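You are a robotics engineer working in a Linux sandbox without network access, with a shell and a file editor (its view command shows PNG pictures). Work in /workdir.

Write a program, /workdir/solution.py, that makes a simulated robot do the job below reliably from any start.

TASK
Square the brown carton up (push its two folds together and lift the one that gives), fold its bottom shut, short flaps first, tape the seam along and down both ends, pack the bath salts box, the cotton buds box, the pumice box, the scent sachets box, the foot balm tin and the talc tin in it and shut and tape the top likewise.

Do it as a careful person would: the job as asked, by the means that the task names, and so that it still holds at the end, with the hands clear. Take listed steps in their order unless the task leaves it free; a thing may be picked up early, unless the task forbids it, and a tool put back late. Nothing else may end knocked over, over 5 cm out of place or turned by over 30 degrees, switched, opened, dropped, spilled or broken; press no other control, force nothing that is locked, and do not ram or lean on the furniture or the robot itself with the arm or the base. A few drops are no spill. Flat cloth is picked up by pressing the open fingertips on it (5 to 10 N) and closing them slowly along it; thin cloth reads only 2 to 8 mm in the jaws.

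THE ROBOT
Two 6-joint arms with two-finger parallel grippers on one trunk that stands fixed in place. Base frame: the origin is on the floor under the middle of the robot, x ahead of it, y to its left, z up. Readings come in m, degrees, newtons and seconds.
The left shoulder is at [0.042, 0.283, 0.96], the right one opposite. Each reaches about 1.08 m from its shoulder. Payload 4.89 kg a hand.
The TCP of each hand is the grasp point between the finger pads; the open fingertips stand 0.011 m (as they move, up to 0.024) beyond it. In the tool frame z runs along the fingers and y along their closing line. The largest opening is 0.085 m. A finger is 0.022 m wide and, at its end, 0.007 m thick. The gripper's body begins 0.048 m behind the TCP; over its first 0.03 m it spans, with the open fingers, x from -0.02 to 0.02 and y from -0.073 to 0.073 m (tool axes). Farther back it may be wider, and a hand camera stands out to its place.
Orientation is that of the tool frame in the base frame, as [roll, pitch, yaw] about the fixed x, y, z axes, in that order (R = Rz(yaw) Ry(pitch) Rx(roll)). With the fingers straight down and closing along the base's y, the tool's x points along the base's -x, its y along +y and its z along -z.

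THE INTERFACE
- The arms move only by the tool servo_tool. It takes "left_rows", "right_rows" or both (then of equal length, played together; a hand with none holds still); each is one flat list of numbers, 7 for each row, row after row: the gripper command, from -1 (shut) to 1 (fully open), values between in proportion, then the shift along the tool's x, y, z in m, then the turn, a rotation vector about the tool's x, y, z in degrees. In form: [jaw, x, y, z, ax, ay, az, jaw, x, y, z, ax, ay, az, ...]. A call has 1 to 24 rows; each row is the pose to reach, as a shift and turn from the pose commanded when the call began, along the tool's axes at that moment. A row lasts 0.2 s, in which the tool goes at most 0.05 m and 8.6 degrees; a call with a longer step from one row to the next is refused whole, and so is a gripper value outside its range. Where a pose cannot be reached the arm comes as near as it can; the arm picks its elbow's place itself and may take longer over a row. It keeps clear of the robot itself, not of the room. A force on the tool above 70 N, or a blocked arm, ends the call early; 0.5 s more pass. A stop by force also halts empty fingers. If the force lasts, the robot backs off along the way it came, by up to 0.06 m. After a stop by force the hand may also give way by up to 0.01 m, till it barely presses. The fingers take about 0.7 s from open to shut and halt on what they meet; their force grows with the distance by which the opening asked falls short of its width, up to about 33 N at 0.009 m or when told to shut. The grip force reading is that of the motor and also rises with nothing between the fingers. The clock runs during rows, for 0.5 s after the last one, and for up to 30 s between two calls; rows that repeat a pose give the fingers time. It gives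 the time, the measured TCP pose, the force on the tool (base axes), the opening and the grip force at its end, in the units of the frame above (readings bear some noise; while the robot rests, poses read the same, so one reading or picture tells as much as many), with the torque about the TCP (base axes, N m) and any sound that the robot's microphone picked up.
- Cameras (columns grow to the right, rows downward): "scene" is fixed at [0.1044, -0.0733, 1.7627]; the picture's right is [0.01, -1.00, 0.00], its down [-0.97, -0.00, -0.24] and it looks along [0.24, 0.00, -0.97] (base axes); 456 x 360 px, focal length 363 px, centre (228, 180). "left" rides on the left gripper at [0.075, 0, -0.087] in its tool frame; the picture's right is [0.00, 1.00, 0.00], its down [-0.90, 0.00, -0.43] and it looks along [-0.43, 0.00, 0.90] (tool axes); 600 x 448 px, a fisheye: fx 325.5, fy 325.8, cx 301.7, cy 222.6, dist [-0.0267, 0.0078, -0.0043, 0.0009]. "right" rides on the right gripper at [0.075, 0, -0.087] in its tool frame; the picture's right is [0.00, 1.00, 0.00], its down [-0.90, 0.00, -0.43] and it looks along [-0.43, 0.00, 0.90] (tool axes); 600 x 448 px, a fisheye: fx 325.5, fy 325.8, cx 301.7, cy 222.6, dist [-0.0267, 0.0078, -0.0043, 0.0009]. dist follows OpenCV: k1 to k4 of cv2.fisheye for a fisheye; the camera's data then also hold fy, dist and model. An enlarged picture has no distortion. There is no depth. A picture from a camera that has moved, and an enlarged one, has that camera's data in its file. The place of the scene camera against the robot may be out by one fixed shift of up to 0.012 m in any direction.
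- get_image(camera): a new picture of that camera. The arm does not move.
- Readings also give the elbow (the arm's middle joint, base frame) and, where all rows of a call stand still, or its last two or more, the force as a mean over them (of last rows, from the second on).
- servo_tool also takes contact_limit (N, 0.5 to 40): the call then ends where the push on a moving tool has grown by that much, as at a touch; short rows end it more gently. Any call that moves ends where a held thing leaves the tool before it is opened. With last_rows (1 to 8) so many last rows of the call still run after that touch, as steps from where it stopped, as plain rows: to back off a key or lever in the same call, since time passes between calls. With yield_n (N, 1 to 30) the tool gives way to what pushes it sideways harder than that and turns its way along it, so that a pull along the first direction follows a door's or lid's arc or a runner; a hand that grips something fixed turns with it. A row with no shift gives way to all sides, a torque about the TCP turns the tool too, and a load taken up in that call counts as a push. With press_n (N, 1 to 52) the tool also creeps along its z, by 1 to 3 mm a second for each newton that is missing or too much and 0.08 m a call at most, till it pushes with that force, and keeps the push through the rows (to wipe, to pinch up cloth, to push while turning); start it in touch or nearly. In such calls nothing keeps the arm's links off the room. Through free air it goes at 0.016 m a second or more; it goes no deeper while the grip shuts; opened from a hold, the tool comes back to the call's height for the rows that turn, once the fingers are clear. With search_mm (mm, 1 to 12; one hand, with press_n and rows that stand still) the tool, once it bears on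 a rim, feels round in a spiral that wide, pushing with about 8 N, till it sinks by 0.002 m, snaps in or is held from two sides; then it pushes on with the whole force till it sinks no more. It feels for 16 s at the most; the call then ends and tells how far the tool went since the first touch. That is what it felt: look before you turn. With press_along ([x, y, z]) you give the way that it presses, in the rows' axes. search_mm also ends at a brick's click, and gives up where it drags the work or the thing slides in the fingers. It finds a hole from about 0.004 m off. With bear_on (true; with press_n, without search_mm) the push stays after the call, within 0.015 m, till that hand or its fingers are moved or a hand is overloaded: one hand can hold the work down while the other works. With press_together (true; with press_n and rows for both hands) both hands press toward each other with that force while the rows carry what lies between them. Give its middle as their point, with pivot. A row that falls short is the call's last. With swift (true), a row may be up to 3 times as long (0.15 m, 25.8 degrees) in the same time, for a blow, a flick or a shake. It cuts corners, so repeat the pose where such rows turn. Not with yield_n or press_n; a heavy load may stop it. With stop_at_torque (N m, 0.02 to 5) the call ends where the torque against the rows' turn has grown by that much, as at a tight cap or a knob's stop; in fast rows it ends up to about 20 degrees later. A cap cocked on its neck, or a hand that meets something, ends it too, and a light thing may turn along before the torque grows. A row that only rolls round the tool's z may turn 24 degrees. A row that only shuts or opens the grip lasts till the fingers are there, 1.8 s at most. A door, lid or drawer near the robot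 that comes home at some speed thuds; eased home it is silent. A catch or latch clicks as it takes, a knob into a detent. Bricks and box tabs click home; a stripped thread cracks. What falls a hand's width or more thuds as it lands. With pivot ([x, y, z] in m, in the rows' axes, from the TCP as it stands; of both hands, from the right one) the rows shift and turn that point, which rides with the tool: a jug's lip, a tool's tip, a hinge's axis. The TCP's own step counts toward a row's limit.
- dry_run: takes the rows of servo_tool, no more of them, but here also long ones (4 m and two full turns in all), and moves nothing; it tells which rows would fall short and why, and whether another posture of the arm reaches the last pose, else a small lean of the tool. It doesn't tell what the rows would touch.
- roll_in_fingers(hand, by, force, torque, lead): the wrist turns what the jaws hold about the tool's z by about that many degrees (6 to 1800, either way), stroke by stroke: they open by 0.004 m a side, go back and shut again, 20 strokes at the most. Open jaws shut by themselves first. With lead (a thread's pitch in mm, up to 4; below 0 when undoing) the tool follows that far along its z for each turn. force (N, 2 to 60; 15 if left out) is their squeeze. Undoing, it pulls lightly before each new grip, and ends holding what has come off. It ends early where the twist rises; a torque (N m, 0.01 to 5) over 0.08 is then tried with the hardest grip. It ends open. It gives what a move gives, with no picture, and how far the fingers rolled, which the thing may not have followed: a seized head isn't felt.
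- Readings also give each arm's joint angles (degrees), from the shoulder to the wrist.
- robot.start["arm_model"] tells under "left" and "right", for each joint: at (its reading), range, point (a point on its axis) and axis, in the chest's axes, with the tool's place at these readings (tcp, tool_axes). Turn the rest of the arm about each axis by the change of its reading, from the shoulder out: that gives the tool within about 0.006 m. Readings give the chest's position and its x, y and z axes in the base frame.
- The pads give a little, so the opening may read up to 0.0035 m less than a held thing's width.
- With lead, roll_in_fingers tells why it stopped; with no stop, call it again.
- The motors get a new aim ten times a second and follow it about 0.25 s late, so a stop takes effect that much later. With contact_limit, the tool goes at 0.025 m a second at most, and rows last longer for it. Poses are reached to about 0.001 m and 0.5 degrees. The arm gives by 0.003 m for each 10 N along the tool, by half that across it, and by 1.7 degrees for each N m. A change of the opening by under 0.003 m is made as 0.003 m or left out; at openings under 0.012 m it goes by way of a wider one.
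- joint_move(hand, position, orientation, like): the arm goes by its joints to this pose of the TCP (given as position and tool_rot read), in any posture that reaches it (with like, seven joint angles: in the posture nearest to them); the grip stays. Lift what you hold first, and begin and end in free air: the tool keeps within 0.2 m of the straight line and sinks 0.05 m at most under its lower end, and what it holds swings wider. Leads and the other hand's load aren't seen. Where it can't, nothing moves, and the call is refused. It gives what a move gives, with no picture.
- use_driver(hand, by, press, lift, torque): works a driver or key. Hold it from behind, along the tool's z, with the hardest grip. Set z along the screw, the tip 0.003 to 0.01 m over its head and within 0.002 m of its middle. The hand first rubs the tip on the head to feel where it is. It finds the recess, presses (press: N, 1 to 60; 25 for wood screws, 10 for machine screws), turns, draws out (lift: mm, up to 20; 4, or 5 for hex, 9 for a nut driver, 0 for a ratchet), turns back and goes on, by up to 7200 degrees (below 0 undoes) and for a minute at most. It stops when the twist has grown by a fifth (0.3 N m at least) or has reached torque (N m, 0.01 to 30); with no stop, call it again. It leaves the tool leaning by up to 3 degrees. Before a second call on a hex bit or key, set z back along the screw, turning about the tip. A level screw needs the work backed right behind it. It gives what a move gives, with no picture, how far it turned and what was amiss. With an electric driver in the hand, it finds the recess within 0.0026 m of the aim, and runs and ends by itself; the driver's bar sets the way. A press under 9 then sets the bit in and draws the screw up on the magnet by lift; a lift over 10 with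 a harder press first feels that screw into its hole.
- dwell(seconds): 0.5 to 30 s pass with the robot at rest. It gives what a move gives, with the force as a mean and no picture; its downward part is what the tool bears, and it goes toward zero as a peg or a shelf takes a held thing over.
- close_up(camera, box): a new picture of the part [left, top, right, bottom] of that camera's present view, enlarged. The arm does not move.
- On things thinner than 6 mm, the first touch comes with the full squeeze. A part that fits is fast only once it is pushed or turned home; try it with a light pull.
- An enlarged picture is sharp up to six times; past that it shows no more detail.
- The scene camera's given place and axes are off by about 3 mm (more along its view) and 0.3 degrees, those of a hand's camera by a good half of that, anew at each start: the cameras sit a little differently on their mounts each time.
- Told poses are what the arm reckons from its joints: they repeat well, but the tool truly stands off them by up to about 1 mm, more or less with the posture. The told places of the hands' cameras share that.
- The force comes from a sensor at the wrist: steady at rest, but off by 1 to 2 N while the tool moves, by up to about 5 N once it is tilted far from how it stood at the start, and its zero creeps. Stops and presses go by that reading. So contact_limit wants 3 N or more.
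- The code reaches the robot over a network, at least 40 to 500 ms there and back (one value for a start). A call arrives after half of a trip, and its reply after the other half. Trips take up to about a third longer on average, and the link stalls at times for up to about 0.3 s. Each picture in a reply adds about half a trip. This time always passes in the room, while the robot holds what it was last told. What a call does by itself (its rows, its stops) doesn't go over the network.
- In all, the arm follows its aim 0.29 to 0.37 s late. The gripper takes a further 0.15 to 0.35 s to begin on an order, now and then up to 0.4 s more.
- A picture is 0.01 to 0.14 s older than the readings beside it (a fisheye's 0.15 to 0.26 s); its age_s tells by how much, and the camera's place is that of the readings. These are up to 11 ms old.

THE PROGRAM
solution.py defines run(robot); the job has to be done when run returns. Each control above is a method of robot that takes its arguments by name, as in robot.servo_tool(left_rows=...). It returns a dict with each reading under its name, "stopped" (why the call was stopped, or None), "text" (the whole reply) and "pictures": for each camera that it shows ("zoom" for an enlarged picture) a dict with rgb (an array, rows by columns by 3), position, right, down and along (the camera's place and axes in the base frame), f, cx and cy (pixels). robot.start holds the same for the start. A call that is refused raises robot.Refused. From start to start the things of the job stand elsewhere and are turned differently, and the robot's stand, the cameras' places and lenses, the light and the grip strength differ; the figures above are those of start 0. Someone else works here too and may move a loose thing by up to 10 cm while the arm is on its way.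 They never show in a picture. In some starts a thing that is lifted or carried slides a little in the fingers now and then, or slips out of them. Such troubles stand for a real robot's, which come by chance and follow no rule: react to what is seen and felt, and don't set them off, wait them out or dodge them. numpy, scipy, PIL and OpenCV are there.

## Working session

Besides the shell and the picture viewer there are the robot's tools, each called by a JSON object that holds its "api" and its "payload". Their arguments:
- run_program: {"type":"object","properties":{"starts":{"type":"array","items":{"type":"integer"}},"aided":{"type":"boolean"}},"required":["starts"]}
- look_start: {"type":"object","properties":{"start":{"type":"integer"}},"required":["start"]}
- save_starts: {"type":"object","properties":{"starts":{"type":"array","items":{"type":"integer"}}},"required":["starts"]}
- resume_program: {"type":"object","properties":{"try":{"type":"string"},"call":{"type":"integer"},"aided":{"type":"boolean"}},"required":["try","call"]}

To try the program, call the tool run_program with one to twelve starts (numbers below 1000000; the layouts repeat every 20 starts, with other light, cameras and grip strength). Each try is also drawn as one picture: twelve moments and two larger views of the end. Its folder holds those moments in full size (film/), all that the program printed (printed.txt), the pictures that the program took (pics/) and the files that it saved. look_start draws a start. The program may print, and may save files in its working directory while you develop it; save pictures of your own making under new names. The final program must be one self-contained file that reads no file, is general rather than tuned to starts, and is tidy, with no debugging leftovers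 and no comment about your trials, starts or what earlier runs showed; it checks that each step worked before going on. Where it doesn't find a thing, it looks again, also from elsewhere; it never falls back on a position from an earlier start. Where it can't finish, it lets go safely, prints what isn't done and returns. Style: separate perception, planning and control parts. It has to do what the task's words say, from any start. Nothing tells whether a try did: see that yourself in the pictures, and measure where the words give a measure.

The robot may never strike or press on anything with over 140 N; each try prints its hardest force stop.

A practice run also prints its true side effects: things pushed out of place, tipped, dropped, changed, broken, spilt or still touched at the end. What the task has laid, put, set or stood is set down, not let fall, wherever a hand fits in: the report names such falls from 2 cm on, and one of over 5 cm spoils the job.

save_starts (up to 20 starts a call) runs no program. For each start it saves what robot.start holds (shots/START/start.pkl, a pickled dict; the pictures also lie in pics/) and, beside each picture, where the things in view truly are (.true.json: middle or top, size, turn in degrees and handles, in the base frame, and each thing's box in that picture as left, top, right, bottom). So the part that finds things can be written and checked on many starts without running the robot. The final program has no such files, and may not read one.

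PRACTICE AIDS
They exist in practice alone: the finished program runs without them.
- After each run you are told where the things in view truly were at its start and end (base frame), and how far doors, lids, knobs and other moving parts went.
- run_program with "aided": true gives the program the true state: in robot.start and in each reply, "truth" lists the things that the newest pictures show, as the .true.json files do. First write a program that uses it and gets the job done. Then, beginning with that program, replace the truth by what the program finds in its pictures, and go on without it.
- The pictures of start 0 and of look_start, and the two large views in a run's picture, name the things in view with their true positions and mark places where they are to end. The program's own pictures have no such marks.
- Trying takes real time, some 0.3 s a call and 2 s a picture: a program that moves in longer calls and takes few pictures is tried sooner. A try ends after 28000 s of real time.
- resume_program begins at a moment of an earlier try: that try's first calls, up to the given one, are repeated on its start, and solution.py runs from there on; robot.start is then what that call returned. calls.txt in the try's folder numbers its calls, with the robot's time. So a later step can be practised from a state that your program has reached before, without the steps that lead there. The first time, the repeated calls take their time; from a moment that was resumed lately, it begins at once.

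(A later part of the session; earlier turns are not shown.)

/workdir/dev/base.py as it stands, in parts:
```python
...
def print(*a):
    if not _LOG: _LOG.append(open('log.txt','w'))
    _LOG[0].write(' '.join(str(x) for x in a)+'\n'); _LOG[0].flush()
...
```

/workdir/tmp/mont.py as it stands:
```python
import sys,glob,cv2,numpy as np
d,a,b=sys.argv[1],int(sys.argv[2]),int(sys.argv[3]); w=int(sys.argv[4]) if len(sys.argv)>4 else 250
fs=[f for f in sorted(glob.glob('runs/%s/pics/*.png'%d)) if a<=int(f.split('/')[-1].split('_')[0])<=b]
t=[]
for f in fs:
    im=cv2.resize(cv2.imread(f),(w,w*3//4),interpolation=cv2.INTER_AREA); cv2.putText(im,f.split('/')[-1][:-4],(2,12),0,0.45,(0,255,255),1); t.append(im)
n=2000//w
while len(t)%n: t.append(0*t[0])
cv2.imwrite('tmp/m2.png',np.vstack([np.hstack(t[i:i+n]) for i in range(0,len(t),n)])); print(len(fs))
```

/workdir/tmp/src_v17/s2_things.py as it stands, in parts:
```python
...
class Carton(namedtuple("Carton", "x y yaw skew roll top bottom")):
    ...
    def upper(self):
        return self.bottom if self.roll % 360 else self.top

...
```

View /workdir/tmp/m3.png

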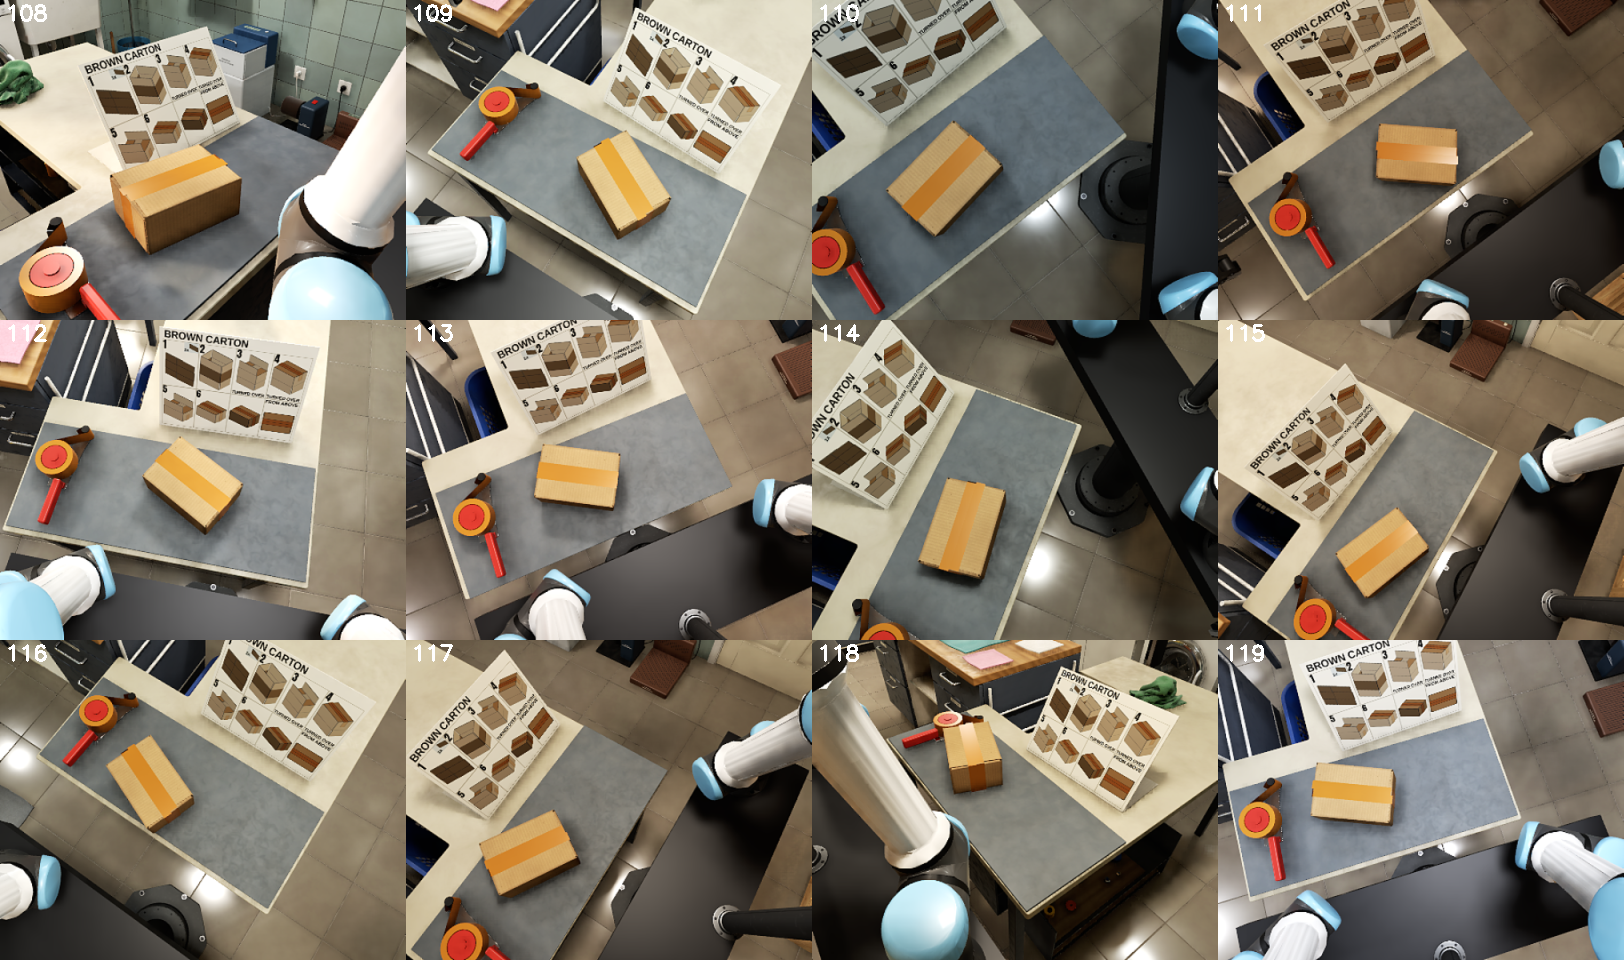

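```bash
cd /workdir && python3 tmp/mont.py 071_start114 169 183 400; cp tmp/m2.png tmp/m4.png; cat > tmp/seq.py <<'EOF'
import sys,glob
for d in sum([sorted(glob.glob('runs/%s*'%a)) for a in sys.argv[1:]],[]):
    fs=sorted(glob.glob(d+'/pics/*.png')); s='';p=-5
    for f in fs:
        n,c=f.split('/')[-1][:-4].split('_'); n=int(n)
        s+=(' %d'%n if n-p>1 else '')+c[0].upper(); p=n
    print(d[5:],s)
EOF
python3 tmp/seq.py 071
```

```text
5
071_start108  0LRS 4S 6LR 10LR 14LR 29LR 34S 45LR 52SLR 67LR 74SLR 82LR 87SLR 103LR 107L 110L 112L 117L 125LSLR 178L 189LR 192LR 195L 198L 203SLR 214LR 220SLR 231LR 237R 244SLR 255R 262SLR 275L 281SLR 292R 299SLR 311L 319SLR 331L 338SLR 351SLR 358LR 362SLR 375LR 380L 382L 384L 388L 395LSLR 447L 456LR 459LR 462L 464L
071_start109  0LRS 4S 6L 8R 10L 12R 15LR 30LR 35S 46LR 54SLR 61LR 66LR 70LR 73LR 78SLR 86LR 92SLR 100LR 106SLR 118LR 124SLR 132LR 136SLR 151LR 155L 157L 160L 164L 171LSLR 219L 230LR 233LR 236L 239L 244SLR 255LR 260SLR 272LR 275R 282SLR 293R 301SLR 313L 321SLR 333R 340SLR 352L 360SLR 372L 378SLR 392SLR 399LR 405SLR 420LR 425L 427L 431SLR 441LR 445L 449L 456LSLR 505L 515LR 518LR 521L 523L
071_start110  0LRS 3S 6LR 9LR 13LR 27LR 32S 43LR 47R 49R 53SLR 68LR 74SLR 82LR 88SLR 105LR 109L 112L 114L 118L 126LSLR 173L 183LR 186LR 189L 191L 196SLR 207LR 214SLR 225LR 230L 236SLR 249L 256SLR 267L 276SLR 288L 295SLR 306L 314SLR 326L 333SLR 345SLR 352LR 357SLR 373LR 377L 379L 381L 385L 393LSLR 439L 448LR 451LR 455LR 458LR 461LR 464LR 469L 472L 475L 479L 485LSLR 532L 542LR 545LR 548L 550L
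071_start111  0LRS 4S 6LR 10LR 14LR 26LR 31S 42LR 49SLR 64LR 70SLR 78LR 83SLR 99LR 103L 106L 108L 113L 120LSLR 171L 181LR 184LR 187L 189L 195SLR 205LR 211SLR 223LR 228R 235LR 239LR 244LR 249R 252R 256R 263SLR 275L 283SLR 295L 303SLR 314R 322SLR 334L 344LR 350LR 354LR 358R 360R 364SLR 375LR 379L 385SLR 396L 403SLR 416SLR 423LR 428SLR 442LR 446L 449L 454SLR 465LR 468L 472L 478LSLR 525L 535LR 539LR 542L 544L
071_start112  0LRS 4S 6LR 11LR 15L 17L 20LR 35LR 42S 53LR 59SLR 71LR 77SLR 85LR 89SLR 105LR 109L 112L 117SLR 129LR 132L 136L 144LSLR 190L 200LR 204LR 207L 209L 214SLR 226LR 232SLR 243LR 246R 253SLR 265R 272SLR 283R 291SLR 303L 310SLR 321R 329SLR 341L 350LR 353R 355R 357LR 361LR 365L 372SLR 386SLR 393LR 397SLR 410LR 414L 418L 422SLR 433LR 436L 440L 448LSLR 496L 505LR 508LR 511L 513L
071_start113  0LRS 4S 6LR 10LR 14LR 27LR 34S 45LR 52SLR 64LR 70SLR 79LR 86SLR 103LR 107L 110L 116SLR 127LR 130L 134L 141LSLR 195L 200LR 204R 207R 209LR 213LR 216L 219L 221L 223L 237L 242L 244L 247L 249L 253L 256L 265L 268L 270LR 273LR 276LR 279LR 282LR 286LR 289L 291L 293L 297L 304LSLR 352L 363LR 366LR 369L 371L 377SLR 387LR 390R 393R 398SLR 409LR 412R 418SLR 430R 436SLR 448L 456SLR 467R 474SLR 486L 492SLR 504L 512LR 516R 518R 521LR 524LR 528L 535SLR 548SLR 555LR 559SLR 572LR 576L 578L 582SLR 592LR 596L 600L 606LSLR 655L 665LR 668LR 672L 674L
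071_start114  0LRS 4S 7LR 10LR 15LR 22S 33LR 40SLR 54LR 61SLR 70LR 76SLR 95LR 101L 104L 106L 111L 118LSLR 169L 179LR 182LR 186L 188L 193SLR 204LR 209SLR 219LR 224L 230SLR 241L 249SLR 262L 269SLR 280L 287SLR 299L 306SLR 318L 325SLR 338SLR 345LR 351SLR 367LR 371L 373L 375L 379L 386LSLR 431L 440LR 444LR 447L 449L
071_start115  0LRS 4S 6LR 11LR 15LR 29LR 34S 45LR 52SLR 64LR 70SLR 78LR 82R 84R 88SLR 104LR 107L 109L 113SLR 124LR 128L 132L 140LSLR 193L 204LR 209LR 212L 214L 220SLR 230LR 238SLR 248LR 254R 261SLR 273R 280SLR 293R 302SLR 314R 321SLR 333L 341SLR 355L 362SLR 375SLR 382LR 386SLR 399LR 403L 406L 408L 412L 418LSLR 466L 475LR 478LR 481L 483L
071_start116  0LRS 4S 6LR 10LR 14LR 27LR 34S 45LR 52SLR 66LR 72SLR 80LR 86SLR 104LR 109L 111L 113L 118L 125LSLR 178L 188LR 193LR 196L 198L 203SLR 214LR 220SLR 232LR 239R 246SLR 258R 265SLR 276R 284SLR 296L 303SLR 314L 321SLR 334L 341SLR 355SLR 362LR 366SLR 379LR 383L 386L 388L 392L 398LSLR 445L 454LR 457LR 460L 462L
071_start117  0LRS 4S 6LR 10LR 14LR 26LR 33S 44LR 51SLR 62LR 69SLR 78LR 82SLR 98LR 101L 105L 107L 112L 119LSLR 170L 180LR 183LR 186L 188L 192SLR 205LR 210SLR 220LR 225R 232SLR 245R 251SLR 263L 271SLR 284L 291SLR 303L 310SLR 323L 330SLR 344SLR 351LR 354SLR 367LR 372L 375L 379SLR 389LR 393L 397L 402LSLR 449L 458LR 462LR 465L 467L
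071_start118  0LRS 4S 6LR 11LR 15LR 29LR 34S 45LR 53SLR 64LR 70SLR 78LR 83SLR 99LR 102L 106L 108L 113L 120LSLR 169L 180LR 183LR 186L 188L 193SLR 205LR 214SLR 227LR 233R 240SLR 251R 259SLR 270R 278SLR 290R 297SLR 309L 316SLR 329L 336SLR 350SLR 357LR 361SLR 374LR 378L 381L 384L 388L 393LSLR 447L 457LR 460LR 463L 465L
071_start119  0LRS 3S 5LR 9LR 13LR 25LR 32S 43LR 50SLR 62LR 70SLR 78LR 83SLR 99LR 102L 106L 108L 113L 119LSLR 166L 176LR 179LR 182L 184L 189SLR 200LR 205SLR 217LR 222R 229SLR 242R 248SLR 259R 267SLR 279R 286SLR 298R 306SLR 318L 325SLR 339SLR 346LR 350SLR 363LR 368L 371L 373L 377L 384LSLR 431L 440LR 444LR 447L 449L
```

View /workdir/tmp/m4.png

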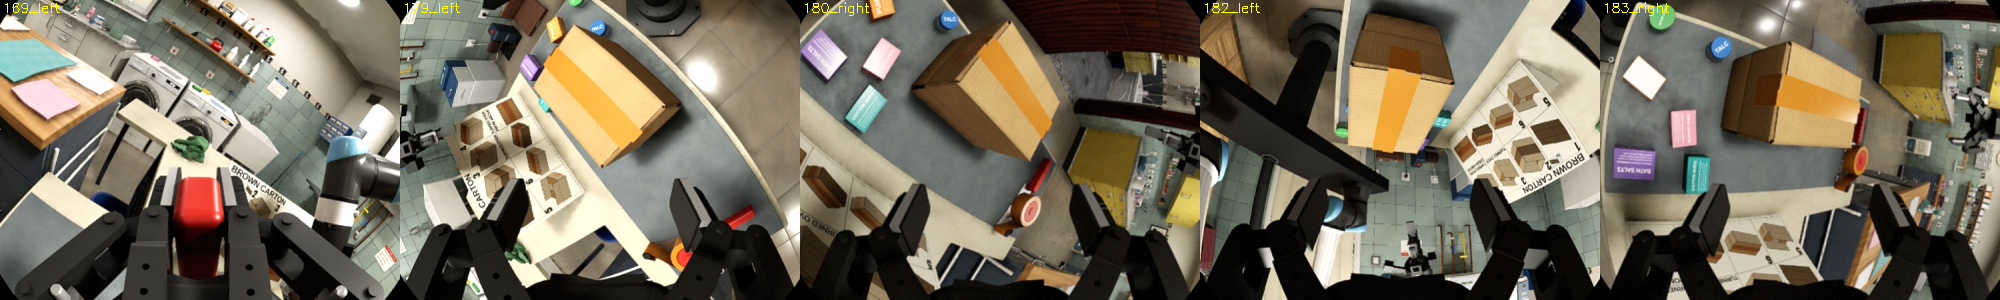

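```bash
cd /workdir && python3 tmp/mont.py 071_start113 195 297 250; cp tmp/m2.png tmp/m4.png; python3 - <<'EOF'
import cv2,glob,numpy as np
t=[];w=250
for d,a,b in (('109',54,74),('111',228,256),('111',334,360),('112',341,365),('113',504,528)):
    fs=[f for f in sorted(glob.glob('/workdir/runs/071_start%s/pics/*.png'%d)) if a<=int(f.split('/')[-1].split('_')[0])<=b][:8]
    for f in fs:
        im=cv2.resize(cv2.imread(f),(w,w*3//4),interpolation=cv2.INTER_AREA); cv2.putText(im,d+' '+f.split('/')[-1][:-4],(2,12),0,0.45,(0,255,255),1); t.append(im)
    while len(t)%8: t.append(0*t[0])
cv2.imwrite('/workdir/tmp/m3.png',np.vstack([np.hstack(t[i:i+8]) for i in range(0,len(t),8)]))
EOF
```

```text
38
```

View /workdir/tmp/m4.png

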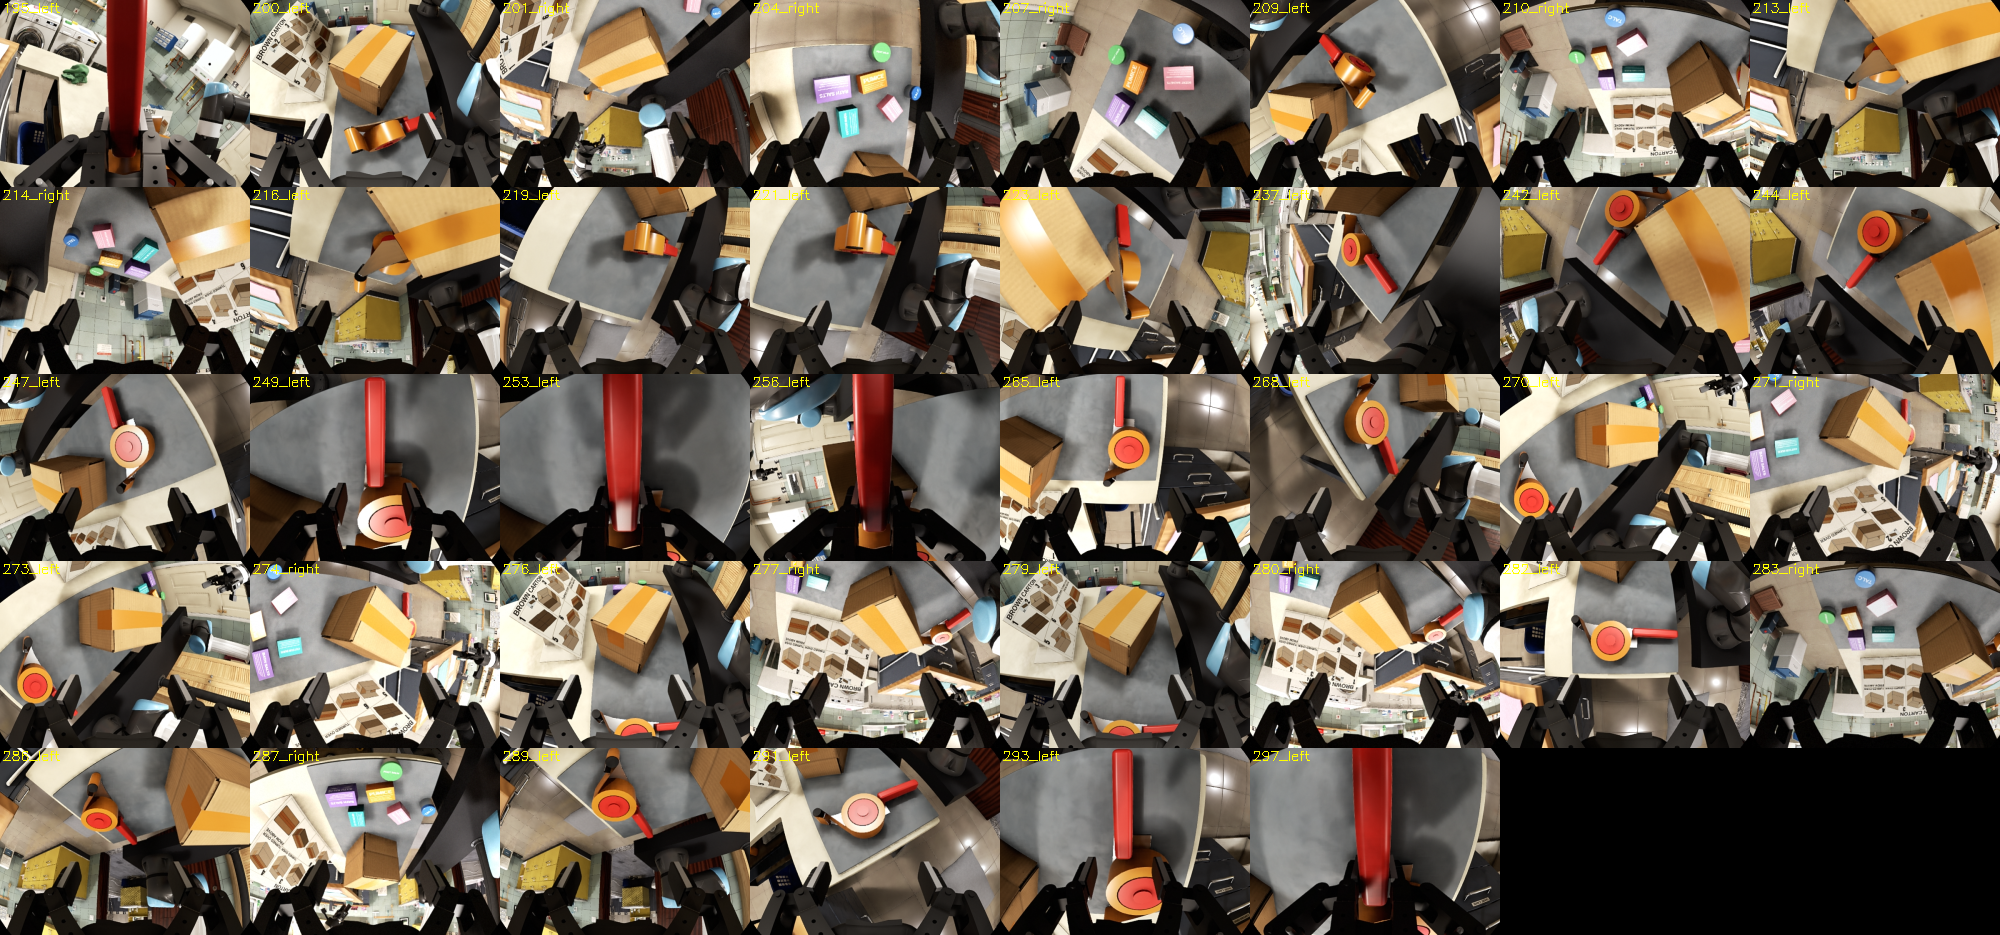

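View /workdir/tmp/m3.png

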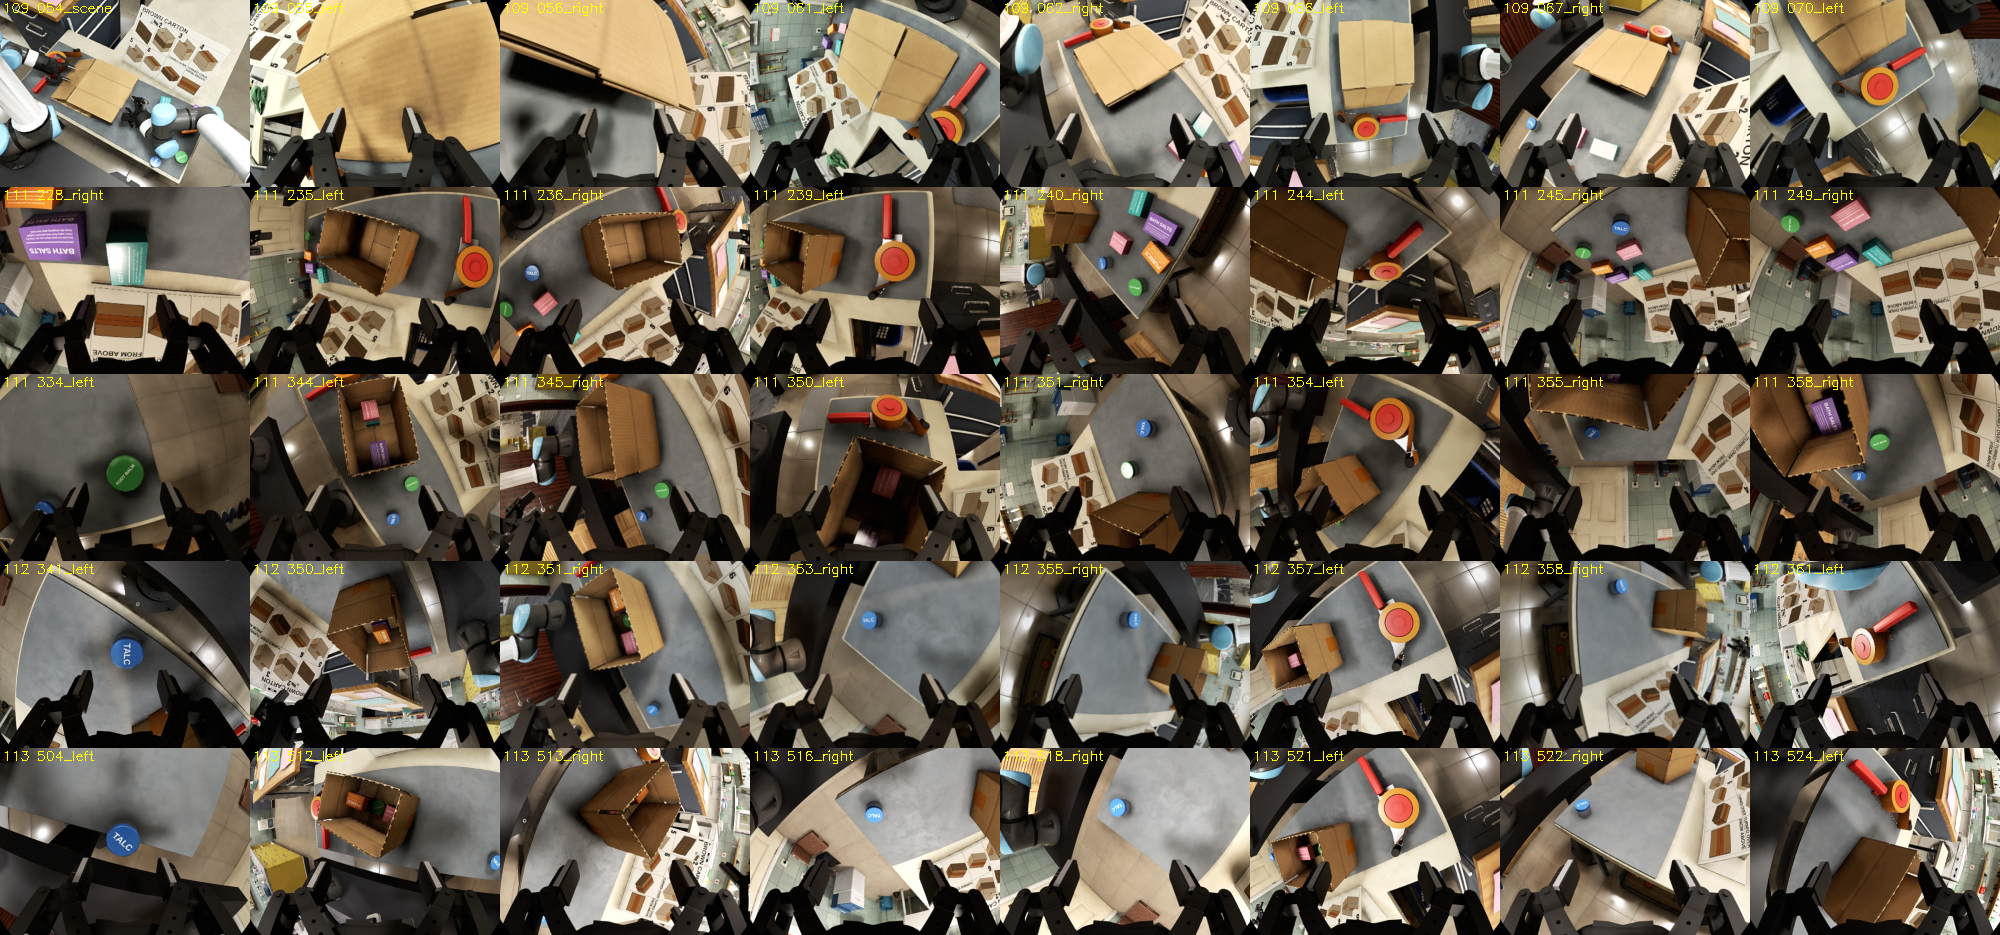

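```bash
cd /workdir; cat src/s1_geom.py src/s2_things.py
```

```text
"""Square up a flat carton, shut and tape its bottom, pack six goods, shut and tape its top.

Parts: geometry, the things, perception, planning (arm model, hand poses, choices) and control.
Lengths are in metres, angles in degrees, forces in newtons. A pose is a 4 x 4 matrix.
"""
import re
from collections import namedtuple
from contextlib import suppress
from copy import copy
from functools import lru_cache
from itertools import compress, groupby, product

import cv2
import numpy as np
from scipy.spatial.transform import Rotation

# ======================================================================================
# Geometry
# ======================================================================================

X, Y, Z = np.eye(3)
HANDS = ("left", "right")
OTHER = dict(zip(HANDS, HANDS[::-1]))


def unit(v):
    return v / np.linalg.norm(v, axis=-1, keepdims=True)


def sin(degrees):
    return np.sin(np.radians(degrees))


def cos(degrees):
    return np.cos(np.radians(degrees))


def pose(position=(0, 0, 0), axes=np.eye(3)):
    result = np.zeros(np.shape(axes)[:-2] + (4, 4))
    result[..., :3, :3], result[..., :3, 3], result[..., 3, 3] = axes, position, 1
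    return result


def turned(axis, degrees):
    return pose(axes=Rotation.from_rotvec(np.radians(degrees) * axis).as_matrix())


def placed(x, y, z, yaw):
    return pose((x, y, z)) @ turned(Z, yaw)


def yaw_of(frame):
    return np.degrees(np.arctan2(frame[1, 0], frame[0, 0]))


def apply(frame, points):
    return np.asarray(points) @ np.swapaxes(frame[..., :3, :3], -1, -2) + frame[..., None, :3, 3]


def difference(start, end):
    """Shift and rotation vector that lead from one pose to another, in the axes of the first."""
    step = np.linalg.inv(start) @ end
    return step[..., :3, 3], Rotation.from_matrix(step[..., :3, :3]).as_rotvec(degrees=True)


def blend(start, end, share):
    shift, spin = difference(start, end)
    return start @ pose(shift * share, Rotation.from_rotvec(spin * share, degrees=True).as_matrix())


def apart(first, second):
    """Distance and angle between two poses."""
    return tuple(np.linalg.norm(part, axis=-1) for part in difference(first, second))


def outline(faces, count=10):
    """Points along the edges of some four-sided faces."""
    shares = np.linspace(0.02, 0.98, count)[:, None]
    return faces[:, :, None] * (1 - shares) + np.roll(faces, -1, 1)[:, :, None] * shares


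def surface(faces):
    """Points all over some faces, as balls of no size."""
    edges = outline(faces, 7)
    points = np.linspace(edges[:, 0], edges[:, 2, ::-1], 5).reshape(-1, 3)
    return np.insert(points, 3, 0, -1)


def stages(*marks):
    """Rows that run evenly through marks, each given as (number of rows to get there, values...)."""
    rows = [np.array(marks[0][1:], float)]
    for count, *values in marks[1:]:
        rows += list(np.linspace(rows[-1], values, count + 1)[1:])
    return rows


# ======================================================================================
# The things
# ======================================================================================

Box = namedtuple("Box", "frame half")
# A colour's depth is the saturation that counts in full.
Colour = namedtuple("Colour", "hue depth glossy strict", defaults=(True, 1.5))
BROWN, DARK = Colour(36, 0.19, False, 1.0), Colour(None, 0, False)
RED, ORANGE = Colour(0, 0.3, False, 2.0), Colour(28, 0.3, False, 2.0)

# The packing board. Its frame has x away from the robot.
TABLE_Z, BOARD_Z = 0.740, 0.748
BOARD_HALF = np.array([0.17, 0.43])

# The carton, measured between its creases. Flat, its frame has the fold that gives at +x.
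HALF_LENGTH, HALF_WIDTH, HALF_HEIGHT = 0.11, 0.075, 0.051
FLAP, CARD = 0.076, 0.003
SHORT_DROP = 0.004      # the short flaps hinge this much nearer to the middle than the long ones
SPRING_BACK = 0.57      # a crease keeps this share of its greatest bend
FLAT_HALF = np.array([HALF_LENGTH + HALF_WIDTH, HALF_HEIGHT + FLAP])

# The tape gun lies on its side. Its frame has x from the handle to the head and z up.
GUN_LEVEL = 0.029       # of that frame over the board
GUN_GRIP = np.array([-0.042, -0.0165, 0.0])
GUN_ROLL, ROLL_RADIUS = np.array([0.036, 0.011, 0.0]), 0.052
GUN_HUB = GUN_ROLL + 0.026 * Z                 # the red top of the roll
GUN_RIM = np.array([0.036, 0.0645, -0.025])     # the roll's lower edge, on the side away from the roller
GUN_ROLLER, ROLLER_RADIUS = np.array([0.1412, -0.0497, 0.0]), 0.012
HANDLE, HANDLE_HALF = np.array([-0.0895, GUN_GRIP[1], 0.0]), np.array([0.063, 0.0105, 0.017])
HANDLE_WIDTH = 0.022    # as the jaws read it

# The goods, in the order of packing. Their frames lie in the middle of their bases, with x along
# their lengths. A hand fits into the carton only along its centre line, so they go there in three stacks.
Good = namedtuple("Good", "size round colour stack")
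GOODS = {
    "bath salts box": Good(np.array([0.078, 0.050, 0.036]), False, Colour(277, 0.11), 0),
    "cotton buds box": Good(np.array([0.072, 0.046, 0.032]), False, Colour(176, 0.14), 1),
    "pumice box": Good(np.array([0.070, 0.044, 0.028]), False, Colour(33, 0.22), 0),
    "scent sachets box": Good(np.array([0.064, 0.048, 0.030]), False, Colour(352, 0.09), 1),
    "foot balm tin": Good(np.array([0.050, 0.050, 0.030]), True, Colour(118, 0.15), 2),
    "talc tin": Good(np.array([0.044, 0.044, 0.038]), True, Colour(213, 0.15), 2),
}
LID = 0.009     # of a tin, only this much is coloured


class Carton(namedtuple("Carton", "x y yaw skew roll top bottom")):
    """The opened carton: its place, how far it is out of square, and how it is rolled about the seam.

    roll is 0 when upright; top and bottom tell how far the short and the long flaps are folded in.
    """

    def height(self):
        """Height of its middle over the board."""
        if self.roll % 180:
            return CARD + HALF_WIDTH * cos(self.skew)
        under = self.top if self.roll % 360 else self.bottom
        return HALF_HEIGHT + max(CARD, FLAP * cos(under[1]) - 0.001)

    def frame(self):
        """An upright frame at its middle, with x along the seam toward the right hand's end."""
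        return placed(self.x, self.y, BOARD_Z + self.height(), self.yaw)

    def mouth(self):
        """The same frame, raised to the creases of the upper long flaps."""
        return self.frame() @ pose(HALF_HEIGHT * Z)

    @classmethod
    def lying(cls, flat, roll, skew):
        """The carton on its side, opened from the frame in which it lay flat."""
        x, y, _ = apply(flat, [HALF_WIDTH * (1 - sin(skew)) * X])[0]
        return cls(x, y, yaw_of(flat) + 90 - roll, skew, roll, (0, 0), (0, 0))

    def flat(self):
        """The frame in which it would lie if it were pressed flat again."""
        return placed(self.x, self.y, BOARD_Z, self.yaw - 90 + self.roll) @ pose(HALF_WIDTH * (sin(self.skew) - 1) * X)

    def upper(self):
        return self.bottom if self.roll % 360 else self.top

    def folded(self, short, long):
        return self._replace(**{"bottom" if self.roll % 360 else "top": (short, long)})

    def faces(self):
        across = turned(Z, self.skew)[:3, 1]
        ends, sides = (HALF_LENGTH + 0.002) * X, (HALF_WIDTH + 0.002) * across
        faces = []
        for kind, middle, half, out in ((0, ends, sides, np.cross(across, Z)), (1, sides, ends, Y)):
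            height = HALF_HEIGHT + 0.002 - (0 if kind else SHORT_DROP)
            for side in (1, -1):
                creases = [(side * middle + up * height, up, flaps[kind])
                           for up, flaps in ((-Z, self.bottom), (Z, self.top))]
                bottom, top = ((crease, crease + FLAP * (up * cos(angle) - side * out * sin(angle)))
                               for crease, up, angle in creases)
                faces += [(a - half, a + half, b + half, b - half) for a, b in (bottom, top, (bottom[0], top[0]))]
        return apply(self.frame() @ turned(X, self.roll), faces)

    def box(self):
        return bounds(self.frame(), self.faces())


def bounds(frame, faces):
    """The least box along the axes of a frame that holds some faces."""
    points = apply(np.linalg.inv(frame), faces.reshape(-1, 3))
    return Box(frame @ pose((points.max(0) + points.min(0)) / 2), np.ptp(points, axis=0) / 2)


def prism(middle, half, height, sides=4):
    """The faces of an upright block, or with more sides of a drum, that stands on middle."""
    angles = (np.arange(sides) + 0.5) * 360 / sides
    ring = np.column_stack([cos(angles) * half[0], sin(angles) * half[1], 0 * angles]) / cos(180 / sides)
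    following, up = np.roll(ring, 1, 0), height * Z
    return middle + np.concatenate([np.stack([ring, following, following + up, ring + up], 1),
                                    np.stack([ring, following, 0 * ring, 0 * ring], 1) + up])


# The rigid things: the faces by which each is seen, their colour, blocks that hold all of it, and the
# poses over the board in which it can come to rest, the proper one first.
Rigid = namedtuple("Rigid", "faces colour blocks rests")
FLAT, GUN = "flat carton", "tape gun"
BOARD_FACES = prism(0 * Z, BOARD_HALF, 0.0)
FLAT_FACES = prism(0 * Z, FLAT_HALF, 3 * CARD)
HANDLE_FACES = prism(HANDLE - HANDLE_HALF[2] * Z, HANDLE_HALF, 2 * HANDLE_HALF[2])
GUN_RED_FACES = np.concatenate([HANDLE_FACES, prism(GUN_HUB, (0.037, 0.037), 0.0, 14)])
GUN_BLOCKS = [prism(np.array([x, y, -GUN_LEVEL]), half, 2 * GUN_LEVEL) for x, y, *half in
              ((-0.088, -0.0165, 0.066, 0.013), (0.033, 0.011, 0.057, 0.054), (0.122, -0.026, 0.032, 0.037))]


def ground(board, x, y):
    """The height of what a thing stands on, on the board or beside it."""
    over = np.max(np.abs(apply(np.linalg.inv(board), [(x, y, BOARD_Z)])[0, :2]) - BOARD_HALF)
    return np.interp(over, (0, 0.025), (BOARD_Z, TABLE_Z))


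def on_roll(board, x, y, yaw, pitch):
    """The frame of a gun that stands on edge, with its roll at a place."""
    return placed(x, y, ground(board, x, y) + ROLL_RADIUS, yaw) @ turned(Y, pitch) @ turned(X, -90) @ pose(-GUN_ROLL)


def rigid_good(good):
    def faces(depth):
        return prism((good.size[2] - depth) * Z, good.size / 2, depth, 14 if good.round else 4)

    rests = [pose(), pose(good.size[1] / 2 * Z) @ turned(X, 90), pose(good.size[0] / 2 * Z) @ turned(Y, 90)]
    return Rigid(faces(LID if good.round else good.size[2]), good.colour, [faces(good.size[2])], rests[:3 - good.round])


RIGID = {FLAT: Rigid(FLAT_FACES, BROWN, [FLAT_FACES], [pose()]),
         GUN: Rigid(GUN_RED_FACES, RED, GUN_BLOCKS, [pose(GUN_LEVEL * Z)]),
         **{name: rigid_good(good) for name, good in GOODS.items()}}


def upright(frame):
    return frame[2, 2] > 0.9


def rigid_faces(name, frame):
    """Of a gun that stands on edge, only the handle shows from all sides."""
    return HANDLE_FACES if name == GUN and not upright(frame) else RIGID[name].faces


def rigid_boxes(name, frame):
    return [bounds(frame, apply(frame, block)) for block in RIGID[name].blocks]
```

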